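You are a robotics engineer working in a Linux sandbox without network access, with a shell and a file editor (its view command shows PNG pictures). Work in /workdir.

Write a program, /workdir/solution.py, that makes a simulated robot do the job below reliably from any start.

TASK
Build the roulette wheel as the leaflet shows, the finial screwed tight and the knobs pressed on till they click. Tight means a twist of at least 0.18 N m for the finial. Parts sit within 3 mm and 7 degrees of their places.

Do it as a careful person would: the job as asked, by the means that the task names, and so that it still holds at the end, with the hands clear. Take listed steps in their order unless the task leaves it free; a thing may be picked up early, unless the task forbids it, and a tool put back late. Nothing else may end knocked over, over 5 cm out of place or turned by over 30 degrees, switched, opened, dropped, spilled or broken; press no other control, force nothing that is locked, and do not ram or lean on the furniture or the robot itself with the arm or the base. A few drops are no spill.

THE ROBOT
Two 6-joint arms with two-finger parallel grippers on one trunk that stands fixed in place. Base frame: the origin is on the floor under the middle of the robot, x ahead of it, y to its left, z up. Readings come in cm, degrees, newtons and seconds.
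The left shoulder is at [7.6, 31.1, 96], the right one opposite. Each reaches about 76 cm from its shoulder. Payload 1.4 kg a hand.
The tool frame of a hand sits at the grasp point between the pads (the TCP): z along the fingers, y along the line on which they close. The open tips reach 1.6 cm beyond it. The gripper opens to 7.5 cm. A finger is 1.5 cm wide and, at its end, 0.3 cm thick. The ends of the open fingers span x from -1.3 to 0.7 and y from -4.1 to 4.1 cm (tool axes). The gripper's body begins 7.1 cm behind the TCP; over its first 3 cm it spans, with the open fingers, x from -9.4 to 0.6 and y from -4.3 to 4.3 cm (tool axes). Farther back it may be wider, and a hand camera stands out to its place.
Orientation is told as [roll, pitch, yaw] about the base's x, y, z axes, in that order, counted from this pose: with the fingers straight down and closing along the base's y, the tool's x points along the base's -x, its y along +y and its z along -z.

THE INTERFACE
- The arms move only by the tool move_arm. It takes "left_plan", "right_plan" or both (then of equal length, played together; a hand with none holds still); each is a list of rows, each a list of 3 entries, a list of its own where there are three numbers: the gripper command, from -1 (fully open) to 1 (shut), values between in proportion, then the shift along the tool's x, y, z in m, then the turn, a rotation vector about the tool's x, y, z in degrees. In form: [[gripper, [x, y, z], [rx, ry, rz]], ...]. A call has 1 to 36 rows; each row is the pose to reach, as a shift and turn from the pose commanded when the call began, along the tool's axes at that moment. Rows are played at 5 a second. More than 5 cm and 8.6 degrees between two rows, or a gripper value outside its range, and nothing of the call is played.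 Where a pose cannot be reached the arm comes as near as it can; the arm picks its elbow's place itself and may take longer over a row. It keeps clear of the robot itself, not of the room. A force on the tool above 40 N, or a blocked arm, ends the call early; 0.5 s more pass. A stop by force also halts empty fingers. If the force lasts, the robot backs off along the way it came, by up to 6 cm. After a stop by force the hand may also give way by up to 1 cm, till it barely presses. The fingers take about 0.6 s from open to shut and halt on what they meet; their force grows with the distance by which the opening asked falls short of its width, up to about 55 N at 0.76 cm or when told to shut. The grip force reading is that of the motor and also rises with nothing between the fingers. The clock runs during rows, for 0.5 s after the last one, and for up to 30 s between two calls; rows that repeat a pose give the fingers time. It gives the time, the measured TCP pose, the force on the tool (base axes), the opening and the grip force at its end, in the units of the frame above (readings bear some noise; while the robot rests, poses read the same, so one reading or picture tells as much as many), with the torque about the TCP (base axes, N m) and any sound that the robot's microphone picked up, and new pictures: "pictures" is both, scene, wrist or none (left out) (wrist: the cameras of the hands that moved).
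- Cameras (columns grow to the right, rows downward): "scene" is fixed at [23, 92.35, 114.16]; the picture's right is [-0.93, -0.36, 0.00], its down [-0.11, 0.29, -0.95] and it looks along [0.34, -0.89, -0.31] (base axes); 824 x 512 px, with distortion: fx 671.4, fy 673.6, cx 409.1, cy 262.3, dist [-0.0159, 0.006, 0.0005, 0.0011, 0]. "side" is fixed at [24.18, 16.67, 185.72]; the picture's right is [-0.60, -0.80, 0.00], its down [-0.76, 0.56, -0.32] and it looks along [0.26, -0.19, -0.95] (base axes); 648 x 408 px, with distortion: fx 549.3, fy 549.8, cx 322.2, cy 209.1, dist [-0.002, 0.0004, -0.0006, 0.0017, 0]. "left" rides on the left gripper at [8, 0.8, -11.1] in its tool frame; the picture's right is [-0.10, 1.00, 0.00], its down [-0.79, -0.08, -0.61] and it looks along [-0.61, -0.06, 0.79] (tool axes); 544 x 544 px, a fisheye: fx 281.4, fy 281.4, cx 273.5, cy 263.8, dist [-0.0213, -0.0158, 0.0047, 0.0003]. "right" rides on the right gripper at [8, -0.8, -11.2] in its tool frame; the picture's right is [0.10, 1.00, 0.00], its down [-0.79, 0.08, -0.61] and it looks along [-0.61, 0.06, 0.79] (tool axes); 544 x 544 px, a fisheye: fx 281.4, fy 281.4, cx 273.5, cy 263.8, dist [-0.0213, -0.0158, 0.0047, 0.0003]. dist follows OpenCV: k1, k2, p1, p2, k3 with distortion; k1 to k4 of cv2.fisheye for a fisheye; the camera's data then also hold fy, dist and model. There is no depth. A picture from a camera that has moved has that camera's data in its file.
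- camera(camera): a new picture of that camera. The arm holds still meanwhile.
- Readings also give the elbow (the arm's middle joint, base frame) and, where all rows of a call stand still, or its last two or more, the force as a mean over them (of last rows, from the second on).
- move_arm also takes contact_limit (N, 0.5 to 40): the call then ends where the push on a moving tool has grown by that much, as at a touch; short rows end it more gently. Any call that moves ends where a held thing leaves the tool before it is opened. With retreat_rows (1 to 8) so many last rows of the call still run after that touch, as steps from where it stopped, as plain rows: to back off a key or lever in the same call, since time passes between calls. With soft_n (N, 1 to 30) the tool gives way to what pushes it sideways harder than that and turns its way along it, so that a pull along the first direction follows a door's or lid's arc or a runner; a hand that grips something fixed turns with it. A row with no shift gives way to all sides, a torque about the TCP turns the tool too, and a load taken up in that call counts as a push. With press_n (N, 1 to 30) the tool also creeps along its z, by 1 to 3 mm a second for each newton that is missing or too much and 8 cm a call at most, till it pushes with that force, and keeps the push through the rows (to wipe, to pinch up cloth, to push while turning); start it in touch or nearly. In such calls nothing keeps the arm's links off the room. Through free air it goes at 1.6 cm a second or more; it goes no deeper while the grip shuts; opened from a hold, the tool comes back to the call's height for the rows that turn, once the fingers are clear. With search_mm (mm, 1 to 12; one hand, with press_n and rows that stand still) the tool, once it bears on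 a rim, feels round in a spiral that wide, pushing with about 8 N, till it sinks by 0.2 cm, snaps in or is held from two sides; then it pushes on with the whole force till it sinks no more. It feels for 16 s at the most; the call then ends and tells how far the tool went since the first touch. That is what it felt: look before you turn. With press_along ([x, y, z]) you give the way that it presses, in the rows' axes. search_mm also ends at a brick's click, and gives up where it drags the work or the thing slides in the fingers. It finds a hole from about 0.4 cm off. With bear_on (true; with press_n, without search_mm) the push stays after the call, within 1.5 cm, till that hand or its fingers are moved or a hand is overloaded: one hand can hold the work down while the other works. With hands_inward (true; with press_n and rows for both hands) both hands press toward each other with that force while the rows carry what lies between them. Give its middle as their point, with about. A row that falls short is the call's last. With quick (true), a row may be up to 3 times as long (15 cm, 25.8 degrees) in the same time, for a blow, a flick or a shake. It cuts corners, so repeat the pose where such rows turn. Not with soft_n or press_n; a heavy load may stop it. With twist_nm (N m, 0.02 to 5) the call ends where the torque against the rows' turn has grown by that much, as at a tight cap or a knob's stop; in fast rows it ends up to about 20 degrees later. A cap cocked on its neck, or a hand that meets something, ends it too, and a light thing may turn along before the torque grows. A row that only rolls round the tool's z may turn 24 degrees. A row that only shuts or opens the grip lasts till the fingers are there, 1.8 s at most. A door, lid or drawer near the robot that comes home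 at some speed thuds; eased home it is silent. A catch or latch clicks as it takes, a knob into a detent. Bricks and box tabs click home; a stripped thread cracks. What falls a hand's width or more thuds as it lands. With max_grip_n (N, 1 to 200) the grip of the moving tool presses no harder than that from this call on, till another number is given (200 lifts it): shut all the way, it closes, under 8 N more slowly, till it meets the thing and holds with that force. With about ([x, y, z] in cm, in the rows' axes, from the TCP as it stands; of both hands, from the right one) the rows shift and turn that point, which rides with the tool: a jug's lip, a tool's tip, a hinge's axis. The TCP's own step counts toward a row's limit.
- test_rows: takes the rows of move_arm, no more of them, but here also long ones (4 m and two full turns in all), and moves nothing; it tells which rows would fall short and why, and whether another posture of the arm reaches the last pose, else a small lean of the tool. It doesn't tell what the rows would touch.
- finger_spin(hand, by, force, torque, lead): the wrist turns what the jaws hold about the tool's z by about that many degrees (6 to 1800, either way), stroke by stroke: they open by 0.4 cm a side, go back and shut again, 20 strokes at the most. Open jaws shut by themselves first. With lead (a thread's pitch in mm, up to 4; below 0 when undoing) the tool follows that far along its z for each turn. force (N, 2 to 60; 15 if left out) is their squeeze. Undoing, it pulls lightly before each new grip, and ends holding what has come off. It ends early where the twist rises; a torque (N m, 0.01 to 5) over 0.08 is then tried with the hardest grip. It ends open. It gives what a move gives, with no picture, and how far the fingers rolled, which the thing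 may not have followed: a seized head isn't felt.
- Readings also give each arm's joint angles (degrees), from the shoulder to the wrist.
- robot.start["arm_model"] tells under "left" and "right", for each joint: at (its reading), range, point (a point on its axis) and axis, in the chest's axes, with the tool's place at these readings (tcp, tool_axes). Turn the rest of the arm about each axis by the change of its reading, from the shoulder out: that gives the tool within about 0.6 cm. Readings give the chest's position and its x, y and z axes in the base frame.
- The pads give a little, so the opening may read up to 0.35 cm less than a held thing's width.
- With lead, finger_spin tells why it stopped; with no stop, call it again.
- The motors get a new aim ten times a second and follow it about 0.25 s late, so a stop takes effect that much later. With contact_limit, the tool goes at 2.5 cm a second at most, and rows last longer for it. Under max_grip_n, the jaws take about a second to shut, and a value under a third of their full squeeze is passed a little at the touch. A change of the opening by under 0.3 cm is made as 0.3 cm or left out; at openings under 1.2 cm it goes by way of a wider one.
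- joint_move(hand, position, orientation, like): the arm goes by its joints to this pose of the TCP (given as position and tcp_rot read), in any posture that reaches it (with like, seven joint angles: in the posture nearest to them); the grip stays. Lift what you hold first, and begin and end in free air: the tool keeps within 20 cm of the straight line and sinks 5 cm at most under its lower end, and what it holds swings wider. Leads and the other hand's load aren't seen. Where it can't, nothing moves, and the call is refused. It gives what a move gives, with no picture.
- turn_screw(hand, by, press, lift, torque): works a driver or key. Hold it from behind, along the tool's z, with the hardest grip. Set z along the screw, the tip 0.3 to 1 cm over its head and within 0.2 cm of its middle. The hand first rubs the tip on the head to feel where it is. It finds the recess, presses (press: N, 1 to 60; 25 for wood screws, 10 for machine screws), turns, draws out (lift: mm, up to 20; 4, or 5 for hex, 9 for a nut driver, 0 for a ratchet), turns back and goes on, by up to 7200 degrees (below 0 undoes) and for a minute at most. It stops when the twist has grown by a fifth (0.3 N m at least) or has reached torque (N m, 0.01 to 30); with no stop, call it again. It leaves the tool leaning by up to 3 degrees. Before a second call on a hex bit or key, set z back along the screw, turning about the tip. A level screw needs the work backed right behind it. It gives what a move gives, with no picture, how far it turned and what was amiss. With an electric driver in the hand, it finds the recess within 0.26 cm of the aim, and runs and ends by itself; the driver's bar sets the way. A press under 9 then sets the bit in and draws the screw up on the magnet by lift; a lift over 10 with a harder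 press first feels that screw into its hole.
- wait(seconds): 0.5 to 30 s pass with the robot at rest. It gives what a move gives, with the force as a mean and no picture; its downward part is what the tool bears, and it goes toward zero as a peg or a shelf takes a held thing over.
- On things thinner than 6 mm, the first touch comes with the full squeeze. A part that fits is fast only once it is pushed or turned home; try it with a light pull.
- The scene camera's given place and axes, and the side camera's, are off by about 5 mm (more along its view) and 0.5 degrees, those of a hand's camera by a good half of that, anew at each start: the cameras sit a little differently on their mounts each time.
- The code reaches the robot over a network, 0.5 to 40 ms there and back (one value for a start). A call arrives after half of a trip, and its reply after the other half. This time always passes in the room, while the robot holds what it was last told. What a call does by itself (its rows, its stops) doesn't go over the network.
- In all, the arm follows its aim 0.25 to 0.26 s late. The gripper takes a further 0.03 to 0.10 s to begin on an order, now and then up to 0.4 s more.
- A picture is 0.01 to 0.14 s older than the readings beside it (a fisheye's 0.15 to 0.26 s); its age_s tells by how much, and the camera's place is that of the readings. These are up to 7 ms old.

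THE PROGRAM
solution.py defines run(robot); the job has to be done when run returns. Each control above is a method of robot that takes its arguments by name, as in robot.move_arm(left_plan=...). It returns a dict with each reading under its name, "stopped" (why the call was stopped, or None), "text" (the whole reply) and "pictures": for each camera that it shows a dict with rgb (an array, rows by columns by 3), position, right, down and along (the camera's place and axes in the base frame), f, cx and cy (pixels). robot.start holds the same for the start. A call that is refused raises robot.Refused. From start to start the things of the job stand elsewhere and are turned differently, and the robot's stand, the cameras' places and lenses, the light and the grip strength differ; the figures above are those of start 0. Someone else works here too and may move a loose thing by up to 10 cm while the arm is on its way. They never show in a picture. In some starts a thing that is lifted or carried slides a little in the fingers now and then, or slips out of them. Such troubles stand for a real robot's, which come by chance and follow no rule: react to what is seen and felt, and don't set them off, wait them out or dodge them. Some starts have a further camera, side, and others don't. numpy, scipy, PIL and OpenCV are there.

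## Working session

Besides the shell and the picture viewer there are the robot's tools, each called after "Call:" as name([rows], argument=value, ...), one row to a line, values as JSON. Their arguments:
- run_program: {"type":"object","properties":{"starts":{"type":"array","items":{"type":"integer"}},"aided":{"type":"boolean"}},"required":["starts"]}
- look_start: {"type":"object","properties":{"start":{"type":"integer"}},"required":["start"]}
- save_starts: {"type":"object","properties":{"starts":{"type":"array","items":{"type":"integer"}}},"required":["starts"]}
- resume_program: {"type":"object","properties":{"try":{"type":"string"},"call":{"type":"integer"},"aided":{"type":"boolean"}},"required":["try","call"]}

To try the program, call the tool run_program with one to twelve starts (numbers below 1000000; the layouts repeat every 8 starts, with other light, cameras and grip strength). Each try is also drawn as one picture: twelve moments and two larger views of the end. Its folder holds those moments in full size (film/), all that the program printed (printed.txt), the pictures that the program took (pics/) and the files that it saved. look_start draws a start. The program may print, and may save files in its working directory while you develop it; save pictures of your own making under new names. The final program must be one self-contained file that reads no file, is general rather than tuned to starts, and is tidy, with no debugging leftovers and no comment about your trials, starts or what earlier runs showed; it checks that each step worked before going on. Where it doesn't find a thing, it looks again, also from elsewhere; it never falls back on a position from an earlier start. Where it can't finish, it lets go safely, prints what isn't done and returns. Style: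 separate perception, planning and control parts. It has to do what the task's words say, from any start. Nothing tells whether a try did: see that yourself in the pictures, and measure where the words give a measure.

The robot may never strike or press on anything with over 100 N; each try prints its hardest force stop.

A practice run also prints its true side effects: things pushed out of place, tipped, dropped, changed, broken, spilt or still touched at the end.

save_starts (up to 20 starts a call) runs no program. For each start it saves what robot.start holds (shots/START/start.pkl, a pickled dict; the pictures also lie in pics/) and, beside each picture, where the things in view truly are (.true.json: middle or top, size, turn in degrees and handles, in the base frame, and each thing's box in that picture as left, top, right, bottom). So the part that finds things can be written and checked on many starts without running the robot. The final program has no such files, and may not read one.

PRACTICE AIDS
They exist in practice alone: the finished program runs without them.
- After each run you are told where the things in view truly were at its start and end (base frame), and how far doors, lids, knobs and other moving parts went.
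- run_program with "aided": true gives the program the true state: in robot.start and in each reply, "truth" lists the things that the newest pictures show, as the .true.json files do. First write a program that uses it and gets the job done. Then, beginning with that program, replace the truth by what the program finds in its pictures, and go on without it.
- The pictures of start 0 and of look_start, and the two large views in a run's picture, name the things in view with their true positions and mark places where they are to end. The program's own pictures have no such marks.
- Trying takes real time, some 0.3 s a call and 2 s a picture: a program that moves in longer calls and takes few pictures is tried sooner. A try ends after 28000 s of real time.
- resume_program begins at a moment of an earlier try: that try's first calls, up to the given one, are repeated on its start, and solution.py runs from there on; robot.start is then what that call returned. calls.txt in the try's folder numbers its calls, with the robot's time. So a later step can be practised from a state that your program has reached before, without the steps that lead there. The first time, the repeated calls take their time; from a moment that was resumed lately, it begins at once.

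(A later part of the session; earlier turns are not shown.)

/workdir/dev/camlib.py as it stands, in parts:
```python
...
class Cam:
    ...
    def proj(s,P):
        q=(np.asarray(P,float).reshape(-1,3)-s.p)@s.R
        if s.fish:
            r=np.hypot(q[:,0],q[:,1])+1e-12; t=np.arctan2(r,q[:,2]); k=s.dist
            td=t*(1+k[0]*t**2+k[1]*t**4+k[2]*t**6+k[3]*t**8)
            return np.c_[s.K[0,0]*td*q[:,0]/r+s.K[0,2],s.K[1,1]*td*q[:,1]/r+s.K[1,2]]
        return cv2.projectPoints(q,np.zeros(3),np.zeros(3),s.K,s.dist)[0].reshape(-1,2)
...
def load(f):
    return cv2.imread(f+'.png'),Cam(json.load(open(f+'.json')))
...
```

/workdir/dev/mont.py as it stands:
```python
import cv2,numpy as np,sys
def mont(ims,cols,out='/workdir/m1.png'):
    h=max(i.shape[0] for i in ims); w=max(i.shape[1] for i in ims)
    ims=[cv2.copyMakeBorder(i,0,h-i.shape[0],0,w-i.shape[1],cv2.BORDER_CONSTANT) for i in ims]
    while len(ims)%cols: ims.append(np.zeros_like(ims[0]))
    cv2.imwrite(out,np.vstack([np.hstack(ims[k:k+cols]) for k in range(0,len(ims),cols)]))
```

```bash
cd /workdir; cat > dev/base1.py <<'EOF'
import numpy as np, cv2, pickle, json, os, time, math
from scipy.spatial.transform import Rotation as Rot
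np.set_printoptions(precision=2,suppress=True,linewidth=200)
R0=np.diag([-1.,1,-1]); RT0=np.array([[0,0,1.],[0,1,0],[-1,0,0]])
def rx(a): c,s=math.cos(a),math.sin(a); return np.array([[1,0,0],[0,c,-s],[0,s,c]])
def ry(a): c,s=math.cos(a),math.sin(a); return np.array([[c,0,s],[0,1,0],[-s,0,c]])
def rz(a): c,s=math.cos(a),math.sin(a); return np.array([[c,-s,0],[s,c,0],[0,0,1]])
D=math.pi/180
def rpy2R(r): return Rot.from_euler('xyz',r,degrees=True).as_matrix()@R0
def R2rpy(R): return Rot.from_matrix(R@R0).as_euler('xyz',degrees=True)
def tool(yaw,lean=0): return rz(yaw*D)@ry(-lean*D)@R0
BASE={'left':np.array([6,30,96.]),'right':np.array([6,-30,96.])}
L1=26.4; L2=math.hypot(24.5,6); B2=math.atan2(6,24.5); L3=7.4; WT=np.array([4.4,0,16.63])
def canon(side,q):
    s=-1 if side=='left' else 1
    return np.array([s*q[0],q[1],q[3]-90,q[4],-s*(q[5]-90),s*q[6]])*D
def fk(side,a):
    Rb=rz(a[0]); p=np.array([2.,0,0])+ry(a[1])@[0,0,L1]+ry(a[1]+a[2])@[24.5,0,6]+ry(a[1]+a[2]+a[3])@[L3,0,0]
    R=Rb@ry(a[1]+a[2]+a[3])@rz(a[4])@rx(a[5])@RT0
    return BASE[side]+Rb@p+R@WT,R
def ik(side,p,R):
    w=np.array(p)-R@WT-BASE[side]; a1=math.atan2(w[1],w[0]); M=rz(-a1)@R@RT0.T
    a5=math.asin(max(-1,min(1,M[1,0]))); ph=math.atan2(-M[2,0],M[0,0]); a6=math.atan2(-M[1,2],M[1,1])
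    r=math.hypot(w[0],w[1])-2-L3*math.cos(ph); z=w[2]+L3*math.sin(ph); d=math.hypot(r,z)
    c=(d*d-L1*L1-L2*L2)/(2*L1*L2)
    if abs(c)>1: return None
    e=math.acos(c); a2=math.atan2(r,z)-math.atan2(L2*math.sin(e),L1+L2*math.cos(e)); a3=e-math.pi/2+B2
    return np.array([a1,a2,a3,ph-a2-a3,a5,a6])
def ok(side,p,R):
    a=ik(side,p,R)
    if a is None: return False
    a=a/D
    return -86<a[1]<116 and -66<a[2]<83 and abs(a[3])<86 and abs(a[4])<86 and abs(a[5])<116
LOG=[]
def save_log(name='log.pkl'): pickle.dump(LOG,open(name,'wb'))
def slim(rep): return {k:v for k,v in rep.items() if k not in('pictures','scene','side','left','right')}
class Arm:
    def __init__(s,robot,side):
        s.r=robot; s.side=side; s.last=robot.start; s.grip=-1
        s.p,s.R=s.meas()
    def meas(s,rep=None):
        rep=rep or s.last
        return np.array(rep[s.side+'_position'],float),rpy2R(rep[s.side+'_tcp_rot'])
    def row(s,p,R,g=None):
        return [s.grip if g is None else g,list(s.R.T@(np.array(p,float)-s.p)/100),list(Rot.from_matrix(s.R.T@R).as_rotvec(degrees=True))]
    def play(s,poses,**kw):
        rows=[s.row(*x) for x in poses]
        rep=s.r.move_arm(**{s.side+'_plan':rows},**kw)
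        s.last=rep; s.p=np.array(poses[-1][0],float); s.R=poses[-1][1]
        LOG.append(dict(kind='move',side=s.side,p=s.p,R=s.R,kw=kw,rep=slim(rep)))
        return rep
    def move(s,p,R=None,step=4.0,turn=7.0,hold=0,grip=None,**kw):
        R=s.R if R is None else R; p=np.array(p,float)
        if grip is not None: s.grip=grip
        rv=Rot.from_matrix(s.R.T@R).as_rotvec()
        n=max(1,int(np.ceil(max(np.linalg.norm(p-s.p)/step,np.linalg.norm(rv)/D/turn))))
        poses=[(s.p+(p-s.p)*k/n,s.R@Rot.from_rotvec(rv*k/n).as_matrix()) for k in range(1,n+1)]
        bad=[k for k,x in enumerate(poses) if not ok(s.side,*x)]
        if bad: print('UNREACHABLE',p,R2rpy(R),bad,n); return None
        return s.play(poses+[poses[-1]]*hold,**kw)
    def shot(s,tag=''):
        rep=s.r.camera(camera=s.side); pic=rep['pictures'][s.side]
        LOG.append(dict(kind='pic',side=s.side,tag=tag,pic=pic,rep=slim(s.last),truth=rep.get('truth'),p=s.p,R=s.R))
        return pic
    def q(s): return ik(s.side,*s.meas())
    def qerr(s): return (ik(s.side,s.p,s.R)-s.q())/D
EOF
cat dev/base1.py - > solution.py <<'EOF'
def run(robot):
    t0=time.time()
    a=Arm(robot,'right'); l=Arm(robot,'left'); l.move([28,30,100])
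    rng=np.random.default_rng(0)
    print(canon('right',robot.start['right_joint angles'])/D,a.q()/D)
    # bowl from many postures
    n=0
    while n<30:
        yaw=rng.uniform(-100,100); lean=rng.uniform(0,35); R=tool(yaw,lean)
        p=np.array([34.1,-30.6,0])+rz(yaw*D)@[rng.uniform(0,10),rng.uniform(-5,5),rng.uniform(84,94)]
        cam=p+R@[8,0,-11.1]
        if cam[0]<22 or not ok('right',p,R): continue
        if a.move(p,R,hold=2) is None: continue
        n+=1; a.shot('bowl'); print(n,a.q()/D,a.qerr(),a.meas()[0]-p,a.last['right_mean force'])
    print(time.time()-t0)
    a.move([38,-30,94],tool(0,10))
    # small steps
    for ax in range(3):
        for d in [0.1]*8+[-0.1]*10:
            p=a.p.copy(); p[ax]+=d; a.move(p,hold=1); print(ax,d,a.meas()[0]-a.p,a.meas()[0],a.qerr(),a.last['right_mean force'])
    print(time.time()-t0)
    a.move([38,-50,94],tool(-30,10))
    for yaw,lean,z,f in ((-30,10,87,1),(-30,35,86,-2),(0,35,86,-2),(-70,35,86,-2),(-40,50,85,-2),(-40,0,87,5),(-90,0,87,5)):
        a.move(np.array([42.3,-59.8,z])+rz(yaw*D)@[f,0,0],tool(yaw,lean),hold=1); a.shot('rotor')
    a.move([30,-58,90],tool(-50,0))
    for yaw,lean,z,f in ((-100,0,80,0),(-100,0,80,6),(-100,25,80,0),(-50,0,80,3),(-10,0,80,5),(-140,0,80,3)):
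        a.move(np.array([26.5,-59,z])+rz(yaw*D)@[f,0,0],tool(yaw,lean),hold=1); a.shot('tray')
    a.move([34,-50,92],tool(-50,0)); a.move([38,-15,92],tool(30,0))
    for yaw,lean,z,f in ((30,0,79,0),(30,0,78,6),(70,20,78,0),(60,0,78,6)):
        a.move(np.array([43.6,-6.9,z])+rz(yaw*D)@[f,0,0],tool(yaw,lean),hold=1); a.shot('cross')
    a.move([30,-5,84],tool(80,0))
    for c,yaw,lean,z,f in (((28.1,-7.8),80,0,81,2),((28.1,-7.8),90,25,81,0),((23,-5),110,0,81,0),((23,0),120,0,81,0),((23,0),120,25,81,0)):
        a.move(np.array([*c,z])+rz(yaw*D)@[f,0,0],tool(yaw,lean),hold=1); a.shot('small')
    print(time.time()-t0)
    save_log()
EOF
```

```text
(no output)
```

Call:
run_program(starts=[2])

```text
start 2: the program crashed; ended at 81 s after 63 calls; force stops 0; side effects: none; picture: runs/005_start2/film.png
truly, at the start (base frame, cm): roulette bowl middle [34.1, -30.6, 76.8], turned -91.0 degrees; ball bearing middle [17.6, -7.5, 74.5], turned -86.0 degrees; roulette rotor middle [42.3, -59.8, 79.0], turned -89.0 degrees; turret middle [28.1, -7.8, 75.7], turned -94.0 degrees; handle cross middle [43.6, -6.9, 74.7], turned -18.0 degrees; ball deflector middle [22.8, -51.2, 76.0], turned -100.0 degrees; ball deflector middle [22.0, -55.7, 76.0], turned -100.0 degrees; ball deflector middle [21.2, -60.3, 76.0], turned -100.0 degrees; ball deflector middle [20.4, -64.8, 76.0], turned -100.0 degrees; ball deflector middle [27.7, -52.1, 76.0], turned -100.0 degrees; ball deflector middle [26.9, -56.6, 76.0], turned -100.0 degrees; ball deflector middle [26.1, -61.2, 76.0], turned -100.0 degrees; ball deflector middle [25.3, -65.7, 76.0], turned -100.0 degrees; finial middle [18.2, 0.9, 75.7], turned -86.0 degrees; handle knob middle [26.8, -12.2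, 74.9], turned -75.0 degrees; handle knob middle [40.9, 8.2, 74.9], turned -94.0 degrees
truly, at the end (base frame, cm): roulette bowl middle [40.7, -31.7, 76.8], turned -91.0 degrees; ball bearing middle [17.6, -7.5, 74.5], turned -86.0 degrees; roulette rotor middle [42.3, -59.8, 79.0], turned -89.0 degrees; turret middle [28.1, -7.8, 75.7], turned -94.0 degrees; handle cross middle [43.6, -6.9, 74.7], turned -18.0 degrees; ball deflector middle [22.8, -51.2, 76.0], turned -100.0 degrees; ball deflector middle [22.0, -55.7, 76.0], turned -100.0 degrees; ball deflector middle [21.2, -60.3, 76.0], turned -100.0 degrees; ball deflector middle [20.4, -64.8, 76.0], turned -100.0 degrees; ball deflector middle [27.7, -52.1, 76.0], turned -100.0 degrees; ball deflector middle [26.9, -56.6, 76.0], turned -100.0 degrees; ball deflector middle [26.1, -61.2, 76.0], turned -100.0 degrees; ball deflector middle [25.3, -65.7, 76.0], turned -100.0 degrees; finial middle [18.2, 0.9, 75.7], turned -86.0 degrees; handle knob middle [26.8, -12.2, 74.9], turned -75.0 degrees; handle knob middle [40.9, 8.2, 74.9], turned -94.0 degrees
[-0.11  0.22  0.18] [-4.01, -0.08, -0.58]
17 [  9.16   5.12  31.95  39.76  11.17 -40.6 ] [ 0.18 -0.5  -0.02  0.6   0.43 -0.27] [ 0.2  -0.17 -0.23] [3.14, -0.26, -0.37]
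18 [  2.27  14.05  14.24  43.46  17.1  -41.95] [-0.03  0.24 -0.24 -0.02  0.11  0.08] [-0.11 -0.02  0.02] [-2.02, 0.82, -0.27]
19 [ -13.59   -2.32   27.52   71.06   33.08 -100.77] [ 0.1  -0.37  0.22 -0.13  0.33  0.01] [ 0.01 -0.14 -0.08] [1.49, 0.7, 0.03]
20 [ 26.12  -0.59  27.66  60.69   4.91 -65.38] [ 0.36  0.28 -0.24 -0.   -0.2   0.51] [-0.03 -0.15  0.01] [-1.67, -1.44, -0.66]
21 [ 4.69 25.9   7.77 48.59 -1.    8.01] [-0.33  0.51 -0.56 -0.26 -0.18  0.26] [-0.37  0.21  0.09] [-4.66, -0.25, 0.09]
22 [ -5.74  21.16   5.51  49.1    3.31 -12.82] [-0.19 -0.52 -0.87  0.54  0.32 -0.41] [-0.27  0.09 -0.71] [0.05, 0.53, -2.33]
23 [ -1.14  29.45  -8.49  67.7    0.69 -23.33] [ 0.2   0.69 -0.72  0.46 -0.29 -0.48] [-0.12 -0.01  0.11] [-5.55, -0.33, -1.12]
24 [-7.56 22.51 13.67 40.67 -5.69 22.21] [-0.26 -0.63  0.38 -0.49 -0.22  0.39] [-0.07  0.21 -0.23] [4.86, -0.03, -0.06]
25 [ -2.31  -6.78  48.89  26.76 -22.8   44.91] [ 0.07 -0.53  0.33 -0.08 -0.29  0.1 ] [ 0.08  0.04 -0.09] [2.91, -1.25, 0.68]
26 [  2.99  14.56  23.85  32.15   4.37 -13.01] [ 0.29  0.9  -1.17  0.84  0.22 -0.17] [-0.19 -0.25  0.04] [-3.92, -1.14, -0.23]
27 [  5.44   8.63  31.52  23.62 -10.45  20.2 ] [ 0.23 -0.51  0.29 -0.21 -0.39  0.32] [ 0.01 -0.05 -0.18] [4.6, -0.65, 0.24]
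28 [ -4.57  15.71  19.54  34.08   5.23 -14.08] [-0.06  0.61 -0.67  0.62  0.1  -0.13] [-0.05  0.03  0.09] [-3.96, 0.92, -0.36]
29 [ 20.02  13.57  13.4   63.1    1.97 -61.5 ] [ 0.31 -0.62 -0.48  0.31 -0.64 -0.16] [-0.18 -0.04 -0.55] [-0.61, -0.86, -2.34]
UNREACHABLE [ 35.5  -31.59  86.74] [ -0.   -12.78 -98.01] [7, 8, 9, 10, 11, 12, 13, 14, 15, 16, 17, 18, 19, 20, 21, 22] 26
30 [ -1.29  -6.49  55.51  15.72  20.84 -37.49] [ 0.03 -0.41  0.56 -0.76  0.46  0.64] [ 0.03 -0.19 -0.02] [3.12, 0.19, -0.52]
44.313783168792725
Traceback (most recent call last):
  File "solution.py", line 86, in run
    p=a.p.copy(); p[ax]+=d; a.move(p,hold=1); print(ax,d,a.meas()[0]-a.p,a.meas()[0],a.qerr(),a.last['right_mean force'])
                                                                                              ~~~~~~^^^^^^^^^^^^^^^^^^^^
KeyError: 'right_mean force'
```

```bash
cd /workdir; cat >> dev/base1.py <<'EOF'
def run(robot):
    try: main(robot)
    finally: save_log()
EOF
python3 - <<'EOF'
s=open('/workdir/solution.py').read()
body=s[s.index('def run(robot):'):].replace('def run(robot):','def main(robot):').replace("a.last['right_mean force']","a.last.get('right_mean force')").replace('    save_log()\n','').replace('a.move(p,hold=1); print(ax','a.move(p,hold=2); print(ax').replace("while n<30","while n<40").replace("default_rng(0)","default_rng(1)")
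open('/workdir/solution.py','w').write(open('/workdir/dev/base1.py').read()+body)
EOF
```

```text
(no output)
```

Call:
run_program(starts=[18], aided=true)

```text
start 18: the program ran to its end; ended at 226 s after 181 calls; force stops 0; side effects: none; picture: runs/006_start18/film.png
truly, at the start (base frame, cm): roulette bowl middle [34.1, -30.6, 76.8], turned -91.0 degrees; ball bearing middle [17.6, -7.4, 74.5], turned -86.0 degrees; roulette rotor middle [42.3, -59.8, 79.0], turned -89.0 degrees; turret middle [28.1, -7.8, 75.7], turned -94.0 degrees; handle cross middle [43.6, -6.9, 74.7], turned -18.0 degrees; ball deflector middle [22.8, -51.2, 76.0], turned -100.0 degrees; ball deflector middle [22.0, -55.7, 76.0], turned -100.0 degrees; ball deflector middle [21.2, -60.3, 76.0], turned -100.0 degrees; ball deflector middle [20.4, -64.8, 76.0], turned -100.0 degrees; ball deflector middle [27.7, -52.1, 76.0], turned -100.0 degrees; ball deflector middle [26.9, -56.6, 76.0], turned -100.0 degrees; ball deflector middle [26.1, -61.1, 76.0], turned -100.0 degrees; ball deflector middle [25.3, -65.7, 76.0], turned -100.0 degrees; finial middle [18.2, 0.9, 75.7], turned -86.0 degrees; handle knob middle [26.8, -12.2, 74.9], turned -75.0 degrees; handle knob middle [40.9, 8.2, 74.9], turned -94.0 degrees
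truly, at the end (base frame, cm): roulette bowl middle [34.1, -30.6, 76.8], turned -91.0 degrees; ball bearing middle [17.6, -7.4, 74.5], turned -86.0 degrees; roulette rotor middle [42.3, -59.8, 79.0], turned -89.0 degrees; turret middle [28.1, -7.8, 75.7], turned -94.0 degrees; handle cross middle [43.6, -6.9, 74.7], turned -18.0 degrees; ball deflector middle [22.8, -51.2, 76.0], turned -100.0 degrees; ball deflector middle [22.0, -55.7, 76.0], turned -100.0 degrees; ball deflector middle [21.2, -60.3, 76.0], turned -100.0 degrees; ball deflector middle [20.4, -64.8, 76.0], turned -100.0 degrees; ball deflector middle [27.7, -52.1, 76.0], turned -100.0 degrees; ball deflector middle [26.9, -56.6, 76.0], turned -100.0 degrees; ball deflector middle [26.1, -61.1, 76.0], turned -100.0 degrees; ball deflector middle [25.3, -65.7, 76.0], turned -100.0 degrees; finial middle [18.2, 0.9, 75.7], turned -86.0 degrees; handle knob middle [26.8, -12.2, 74.9], turned -75.0 degrees; handle knob middle [40.9, 8.2, 74.9], turned -94.0 degrees
-0.1 [-0.05  0.12 -0.2 ] [ 37.75 -29.88  93.8 ] [-0.1  -0.23 -0.19  0.12 -0.15 -0.29] [1.63, 0.71, 0.05]
1 -0.1 [-0.05  0.18 -0.19] [ 37.75 -29.92  93.81] [-0.2  -0.23 -0.17  0.09 -0.13 -0.4 ] [0.77, 0.7, -0.1]
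1 -0.1 [-0.05  0.14 -0.2 ] [ 37.75 -30.06  93.8 ] [-0.13 -0.23 -0.19  0.12 -0.14 -0.33] [1.27, 0.98, -0.14]
2 0.1 [-0.05  0.13 -0.3 ] [ 37.75 -30.07  93.8 ] [-0.12 -0.26 -0.38  0.34 -0.15 -0.31] [1.22, 0.43, 0.04]
2 0.1 [-0.13  0.07 -0.38] [ 37.67 -30.13  93.82] [-0.01 -0.29 -0.52  0.32 -0.16 -0.21] [-0.45, 1.0, -1.63]
2 0.1 [-0.21  0.11 -0.46] [ 37.59 -30.09  93.84] [-0.08 -0.23 -0.78  0.41 -0.15 -0.28] [0.21, 0.09, -2.18]
2 0.1 [-0.2   0.1  -0.55] [ 37.6  -30.1   93.85] [-0.06 -0.28 -0.93  0.61 -0.15 -0.26] [-0.87, 0.46, -1.76]
2 0.1 [-0.17  0.09 -0.53] [ 37.63 -30.11  93.97] [-0.05 -0.33 -0.82  0.55 -0.16 -0.24] [-0.22, 0.88, -1.57]
2 0.1 [-0.13  0.1  -0.5 ] [ 37.67 -30.1   94.1 ] [-0.06 -0.32 -0.77  0.59 -0.15 -0.26] [-0.24, 0.59, -1.78]
2 0.1 [-0.11  0.05 -0.46] [ 37.69 -30.15  94.24] [ 0.02 -0.34 -0.65  0.49 -0.17 -0.17] [-0.96, 0.58, -2.23]
2 0.1 [-0.13  0.05 -0.55] [ 37.67 -30.15  94.25] [ 0.02 -0.32 -0.88  0.7  -0.17 -0.17] [0.78, 0.53, -1.72]
2 -0.1 [-0.13  0.05 -0.44] [ 37.67 -30.15  94.26] [ 0.02 -0.29 -0.66  0.45 -0.17 -0.17] [0.27, 0.34, -1.99]
2 -0.1 [-0.13  0.05 -0.34] [ 37.67 -30.15  94.26] [ 0.02 -0.27 -0.46  0.23 -0.17 -0.17] [0.79, 0.46, -0.87]
2 -0.1 [-0.12  0.05 -0.24] [ 37.68 -30.15  94.26] [ 0.02 -0.27 -0.24  0.   -0.17 -0.17] [1.82, 0.16, -0.37]
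2 -0.1 [-0.01  0.06 -0.15] [ 37.79 -30.14  94.25] [ 0.01 -0.3   0.01 -0.01 -0.15 -0.29] [2.1, 0.37, 1.23]
2 -0.1 [-0.01  0.06 -0.05] [ 37.79 -30.14  94.25] [ 0.01 -0.27  0.2  -0.24 -0.15 -0.29] [2.08, 0.5, 0.75]
2 -0.1 [-0.01  0.07 -0.03] [ 37.79 -30.13  94.17] [-0.01 -0.26  0.24 -0.28 -0.15 -0.3 ] [2.88, 0.8, 0.94]
2 -0.1 [ 0.    0.03 -0.04] [ 37.8  -30.17  94.06] [ 0.06 -0.2   0.14 -0.15 -0.17 -0.14] [2.97, 0.54, 1.59]
2 -0.1 [-0.02  0.05 -0.05] [ 37.78 -30.15  93.95] [ 0.03 -0.16  0.07 -0.11 -0.15 -0.27] [2.31, 0.58, 1.15]
2 -0.1 [-0.02  0.05  0.03] [ 37.78 -30.15  93.93] [ 0.03 -0.13  0.22 -0.29 -0.15 -0.27] [2.34, 0.55, 0.76]
2 -0.1 [-0.02  0.05  0.03] [ 37.78 -30.15  93.83] [ 0.03 -0.04  0.11 -0.18 -0.15 -0.27] [2.62, 0.48, 0.65]
82.10459423065186
UNREACHABLE [ 46.13 -63.01  87.  ] [  0.   0. -40.] [6, 7] 8
UNREACHABLE [ 42.3 -64.8  87. ] [  0.   0. -90.] [9] 10
UNREACHABLE [48.8 -3.9 78. ] [ 0.  0. 30.] [1] 2
UNREACHABLE [46.6 -1.7 78. ] [ 0.  0. 60.] [3] 4
110.81860613822937
```

```bash
cd /workdir; sed -n 42,80p runs/006_start18/printed.txt | cut -c1-120; python3 -c "
import sys; sys.path.insert(0,'dev')
from mont import *; import pickle
L=[e for e in pickle.load(open('runs/006_start18/log.pkl','rb')) if e['kind']=='pic' and e['tag']!='bowl']
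print([e['tag'] for e in L])
g=lambda im:(255*(im/255.)**0.7).astype(np.uint8)
ims=[g(e['pic']['rgb'][::-1,::-1,::-1])[150:544,72:472] for e in L]
mont([ims[i] for i in (0,1,2,4,7,8,9,11,13,15,19,21)],4)
"
```

```text
64.93853974342346
0 0.1 [-0.24 -0.12 -0.21] [ 37.86 -30.12  93.79] [ 0.33  0.36 -0.92  0.46 -0.15 -0.26] [-2.59, -0.55, -2.05]
0 0.1 [-0.29 -0.12 -0.17] [ 37.91 -30.12  93.83] [ 0.33  0.57 -1.08  0.51 -0.15 -0.26] [-2.78, -0.56, -1.47]
0 0.1 [-0.21 -0.14 -0.02] [ 38.09 -30.14  93.98] [ 0.36  0.72 -0.92  0.5  -0.16 -0.23] [-3.4, -0.41, -1.72]
0 0.1 [-0.21 -0.13  0.01] [ 38.19 -30.13  94.01] [ 0.35  0.82 -0.98  0.55 -0.15 -0.25] [-4.03, -0.14, -1.62]
0 0.1 [-0.21 -0.13  0.03] [ 38.29 -30.13  94.03] [ 0.34  0.83 -0.94  0.51 -0.15 -0.25] [-3.65, -0.34, -1.29]
0 0.1 [-0.25 -0.12 -0.03] [ 38.35 -30.12  93.97] [ 0.33  0.81 -1.05  0.55 -0.15 -0.27] [-3.84, -0.45, -1.26]
0 0.1 [-0.21 -0.13  0.03] [ 38.49 -30.13  94.03] [ 0.34  0.83 -0.95  0.52 -0.15 -0.25] [-4.48, -0.35, -1.49]
0 0.1 [-0.17 -0.11  0.03] [ 38.63 -30.11  94.03] [ 0.3   0.74 -0.85  0.5  -0.16 -0.19] [-4.21, -0.56, -1.54]
0 -0.1 [-0.07 -0.1   0.03] [ 38.63 -30.1   94.03] [ 0.29  0.53 -0.58  0.45 -0.16 -0.21] [-1.14, -0.54, -0.16]
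0 -0.1 [ 0.03 -0.1   0.03] [ 38.63 -30.1   94.03] [ 0.29  0.31 -0.31  0.4  -0.16 -0.21] [1.3, -0.49, 0.61]
0 -0.1 [ 0.11 -0.1   0.02] [ 38.61 -30.1   94.02] [ 0.29  0.14 -0.12  0.38 -0.16 -0.21] [2.34, -0.23, 1.01]
0 -0.1 [ 0.06 -0.11 -0.09] [ 38.46 -30.11  93.91] [ 0.31 -0.06 -0.13  0.29 -0.17 -0.19] [3.32, -0.28, 1.23]
0 -0.1 [ 0.1  -0.11 -0.18] [ 38.4  -30.11  93.82] [ 0.31 -0.27 -0.08  0.35 -0.17 -0.19] [3.58, -0.33, 1.07]
0 -0.1 [ 0.12 -0.09 -0.19] [ 38.32 -30.09  93.81] [ 0.27 -0.5   0.17  0.13 -0.16 -0.22] [3.41, -0.14, 0.51]
0 -0.1 [ 0.07 -0.09 -0.26] [ 38.17 -30.09  93.74] [ 0.27 -0.51  0.02  0.19 -0.16 -0.22] [4.4, -0.33, 0.81]
0 -0.1 [ 0.   -0.08 -0.24] [ 38.   -30.08  93.76] [ 0.26 -0.35 -0.13  0.18 -0.16 -0.24] [3.83, -0.58, 0.54]
0 -0.1 [ 0.07 -0.08 -0.19] [ 37.97 -30.08  93.81] [ 0.26 -0.48  0.15  0.04 -0.16 -0.24] [3.97, -0.07, 0.86]
0 -0.1 [ 0.05 -0.09 -0.15] [ 37.85 -30.09  93.85] [ 0.28 -0.34  0.06  0.08 -0.16 -0.22] [3.3, -0.18, 0.3]
1 0.1 [-0.04 -0.16 -0.22] [ 37.76 -30.06  93.78] [ 0.39 -0.26 -0.2   0.16 -0.2  -0.01] [3.52, -0.66, 0.86]
1 0.1 [-0.03 -0.13 -0.2 ] [ 37.77 -29.93  93.8 ] [ 0.33 -0.27 -0.14  0.11 -0.22  0.13] [0.99, -0.85, -0.48]
1 0.1 [-0.05 -0.13 -0.22] [ 37.75 -29.83  93.78] [ 0.33 -0.23 -0.23  0.16 -0.24  0.23] [1.71, -0.91, 0.43]
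1 0.1 [-0.08 -0.13 -0.2 ] [ 37.72 -29.73  93.8 ] [ 0.38 -0.16 -0.27  0.13 -0.35  0.27] [2.08, -0.95, -0.11]
1 0.1 [-0.08 -0.11 -0.19] [ 37.72 -29.61  93.81] [ 0.34 -0.16 -0.25  0.11 -0.35  0.24] [1.15, -0.9, -0.05]
1 0.1 [-0.05 -0.13 -0.22] [ 37.75 -29.53  93.78] [ 0.38 -0.23 -0.23  0.17 -0.35  0.27] [1.69, -0.62, -0.18]
1 0.1 [-0.06 -0.09 -0.22] [ 37.74 -29.39  93.78] [ 0.31 -0.21 -0.26  0.17 -0.34  0.21] [1.3, -0.66, 0.13]
1 0.1 [-0.06 -0.18 -0.22] [ 37.74 -29.38  93.78] [ 0.47 -0.2  -0.27  0.17 -0.37  0.36] [2.22, -1.19, -0.31]
1 -0.1 [-0.07 -0.08 -0.22] [ 37.73 -29.38  93.78] [ 0.29 -0.18 -0.29  0.18 -0.34  0.19] [1.64, -0.6, 0.29]
1 -0.1 [-0.07 -0.01 -0.22] [ 37.73 -29.41  93.78] [ 0.17 -0.19 -0.28  0.18 -0.32  0.07] [1.97, -0.41, 0.12]
1 -0.1 [-0.06  0.04 -0.19] [ 37.74 -29.46  93.81] [ 0.09 -0.2  -0.2   0.1  -0.29 -0.11] [0.45, 0.11, -0.36]
1 -0.1 [-0.06  0.06 -0.21] [ 37.74 -29.54  93.79] [ 0.06 -0.21 -0.23  0.15 -0.26 -0.24] [1.06, 0.4, -0.65]
1 -0.1 [-0.06  0.12 -0.21] [ 37.74 -29.58  93.79] [-0.05 -0.21 -0.23  0.15 -0.26 -0.24] [1.63, 0.63, 0.0]
1 -0.1 [-0.04  0.09 -0.19] [ 37.76 -29.71  93.81] [ 0.   -0.25 -0.14  0.09 -0.27 -0.19] [1.88, 0.86, 0.0]
1 -0.1 [-0.04  0.16 -0.19] [ 37.76 -29.74  93.81] [-0.12 -0.25 -0.14  0.09 -0.25 -0.31] [0.45, 0.83, -0.44]
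1 -0.1 [-0.05  0.12 -0.2 ] [ 37.75 -29.88  93.8 ] [-0.1  -0.23 -0.19  0.12 -0.15 -0.29] [1.63, 0.71, 0.05]
1 -0.1 [-0.05  0.18 -0.19] [ 37.75 -29.92  93.81] [-0.2  -0.23 -0.17  0.09 -0.13 -0.4 ] [0.77, 0.7, -0.1]
1 -0.1 [-0.05  0.14 -0.2 ] [ 37.75 -30.06  93.8 ] [-0.13 -0.23 -0.19  0.12 -0.14 -0.33] [1.27, 0.98, -0.14]
2 0.1 [-0.05  0.13 -0.3 ] [ 37.75 -30.07  93.8 ] [-0.12 -0.26 -0.38  0.34 -0.15 -0.31] [1.22, 0.43, 0.04]
2 0.1 [-0.13  0.07 -0.38] [ 37.67 -30.13  93.82] [-0.01 -0.29 -0.52  0.32 -0.16 -0.21] [-0.45, 1.0, -1.63]
['rotor', 'rotor', 'rotor', 'rotor', 'rotor', 'rotor', 'rotor', 'tray', 'tray', 'tray', 'tray', 'tray', 'tray', 'cross', 'cross', 'cross', 'cross', 'small', 'small', 'small', 'small', 'small']
```

View /workdir/m1.png

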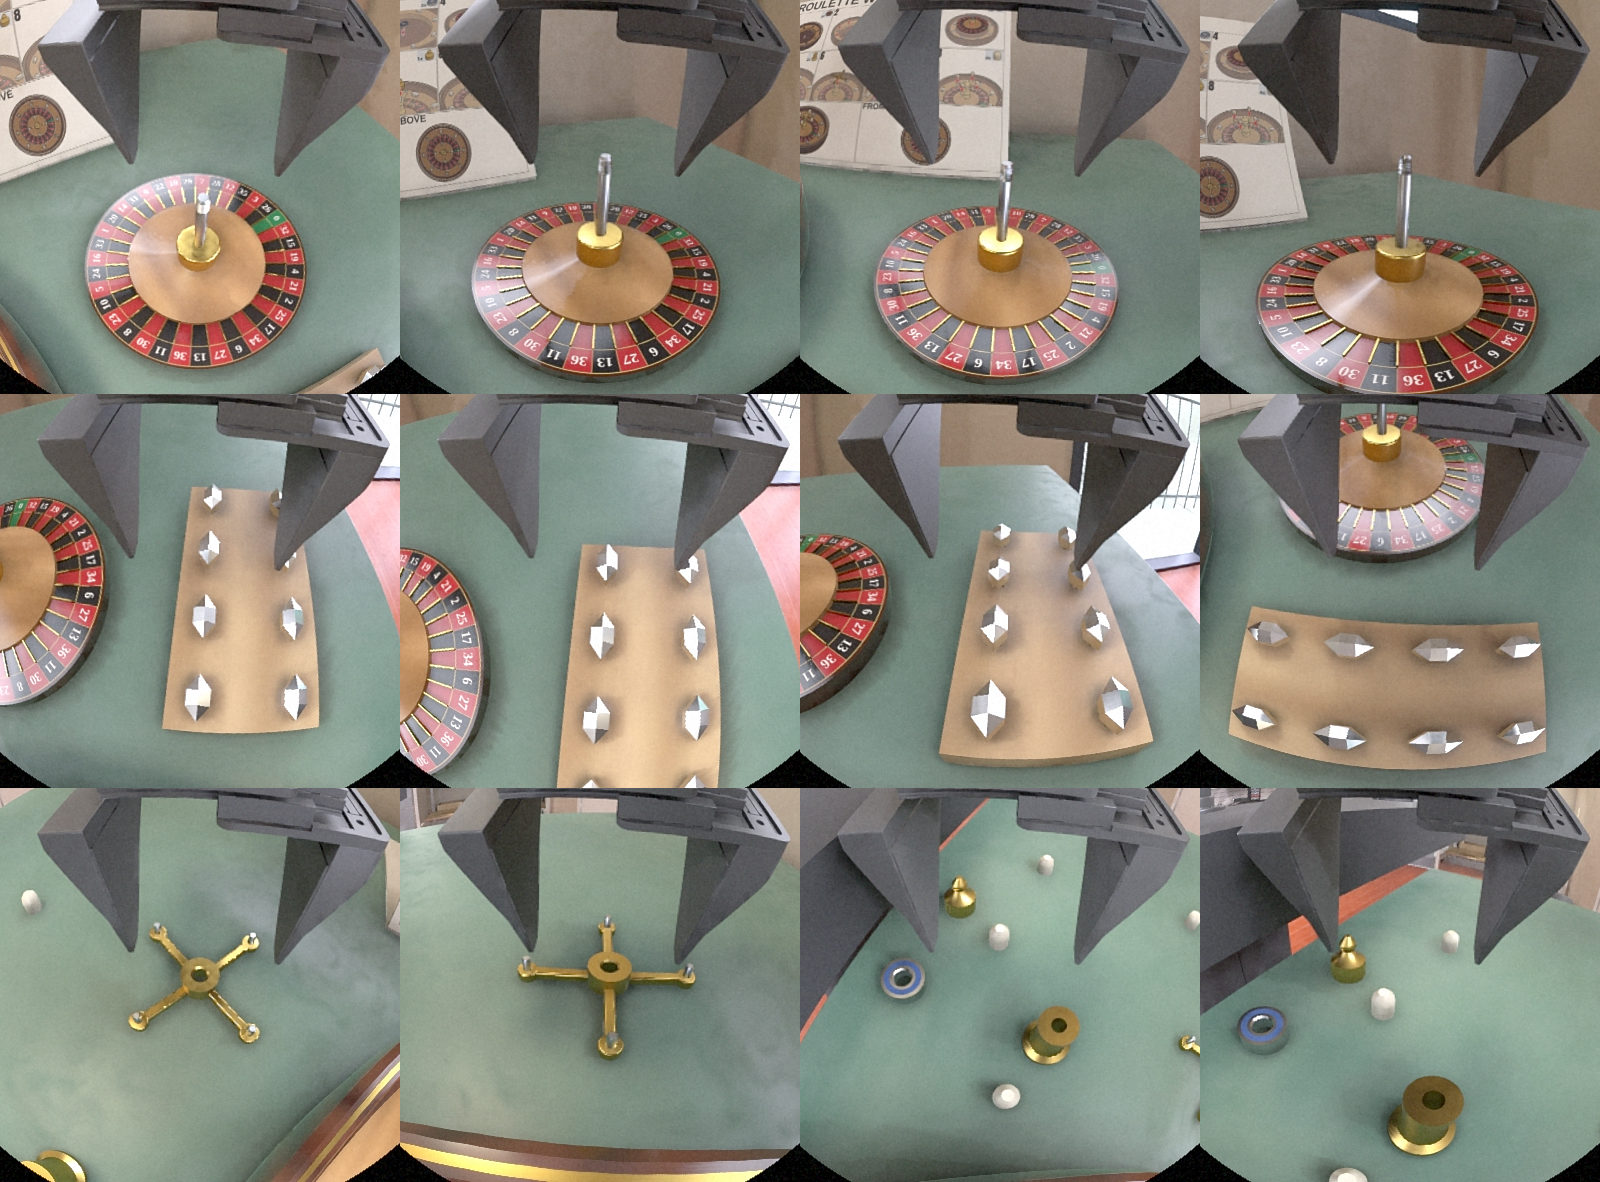

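```bash
cd /workdir; python3 -c "
import sys; sys.path.insert(0,'dev')
from mont import *; import pickle
L=[e for e in pickle.load(open('runs/006_start18/log.pkl','rb')) if e['kind']=='pic' and e['tag']!='bowl']
g=lambda im:(255*(im/255.)**0.8).astype(np.uint8)
ims=[g(e['pic']['rgb'][::-1,::-1,::-1])[150:544,72:472] for e in L]
def c(i,x,y,r): return cv2.resize(cv2.getRectSubPix(ims[i],(2*r,2*r),(x,y)),(400,400),interpolation=cv2.INTER_CUBIC)
mont([c(1,203,185,35),c(2,206,185,35),c(3,203,185,35),c(4,205,185,35),c(13,198,188,28),c(15,208,182,28),c(15,210,250,28),c(21,147,175,33),c(9,188,315,35),c(11,140,343,35),c(21,62,240,33),c(21,228,325,45)],4)
"
```

```text
(no output)
```

View /workdir/m1.png

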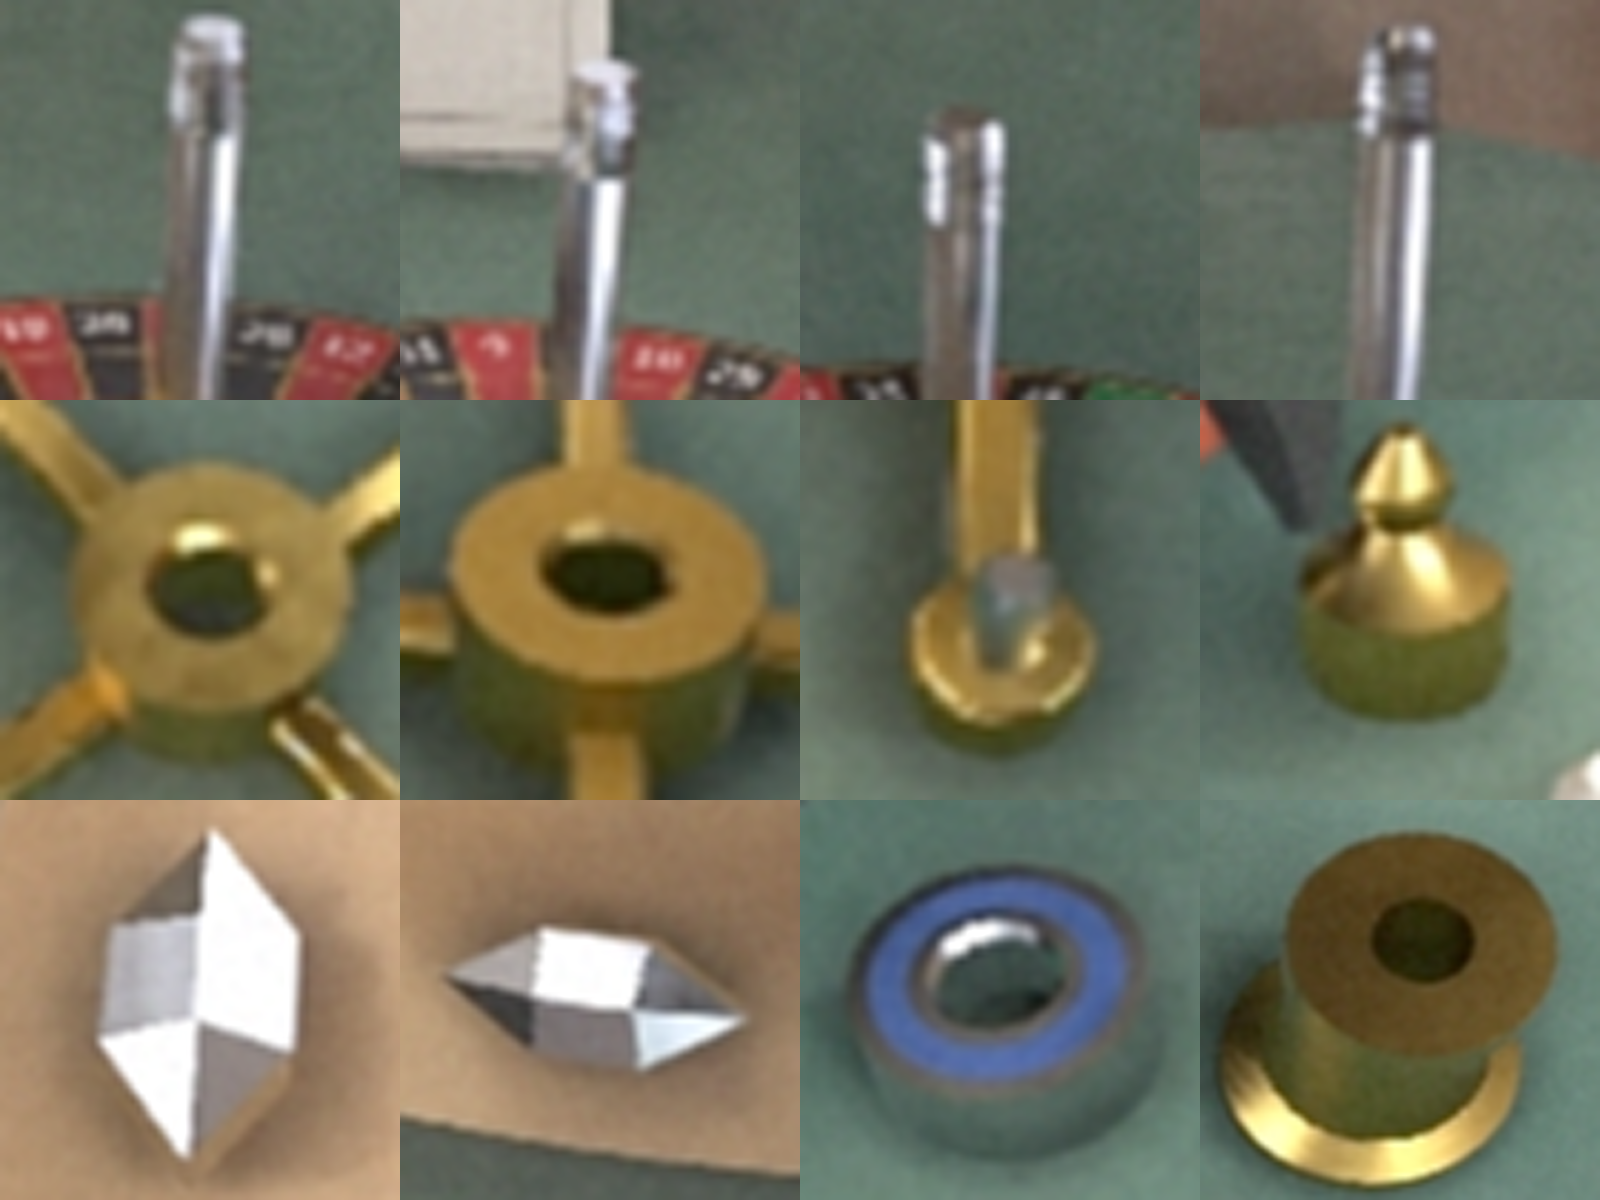

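```bash
cd /workdir; python3 -c "
import sys; sys.path.insert(0,'dev')
from mont import *; import pickle
from camlib import *
L=[e for e in pickle.load(open('runs/006_start18/log.pkl','rb')) if e['kind']=='pic' and e['tag']=='bowl']
g=lambda im:(255*(im/255.)**0.8).astype(np.uint8)
ims=[]
for i in (0,3,7,12):
    e=L[i]; c=Cam(e['pic']); print(c.p, e['rep']['right_position'],e['rep']['right_tcp_rot'])
    u=np.linspace(17,-17,750); X,Y=np.meshgrid(u,u,indexing='ij')
    uv=c.proj(np.c_[X.ravel()+34.1,Y.ravel()-30.6,np.full(X.size,77.8)]).reshape(750,750,2).astype(np.float32)
    ims.append(cv2.remap(g(e['pic']['rgb'][:,:,::-1]),uv[...,0],uv[...,1],cv2.INTER_CUBIC))
mont(ims,2)
"
```

```text
[ 22.82 -27.5   92.23] [35.55, -26.12, 87.48] [0.3, -33.7, 2.3]
[ 28.59 -33.47  96.99] [37.52, -33.99, 86.71] [0.5, -5.2, -8.9]
[ 34.97 -33.83  95.38] [35.04, -25.52, 84.48] [0.4, -1.1, 82.9]
[ 33.91 -28.38 103.45] [40.09, -33.62, 92.49] [-0.1, -0.7, -45.3]
```

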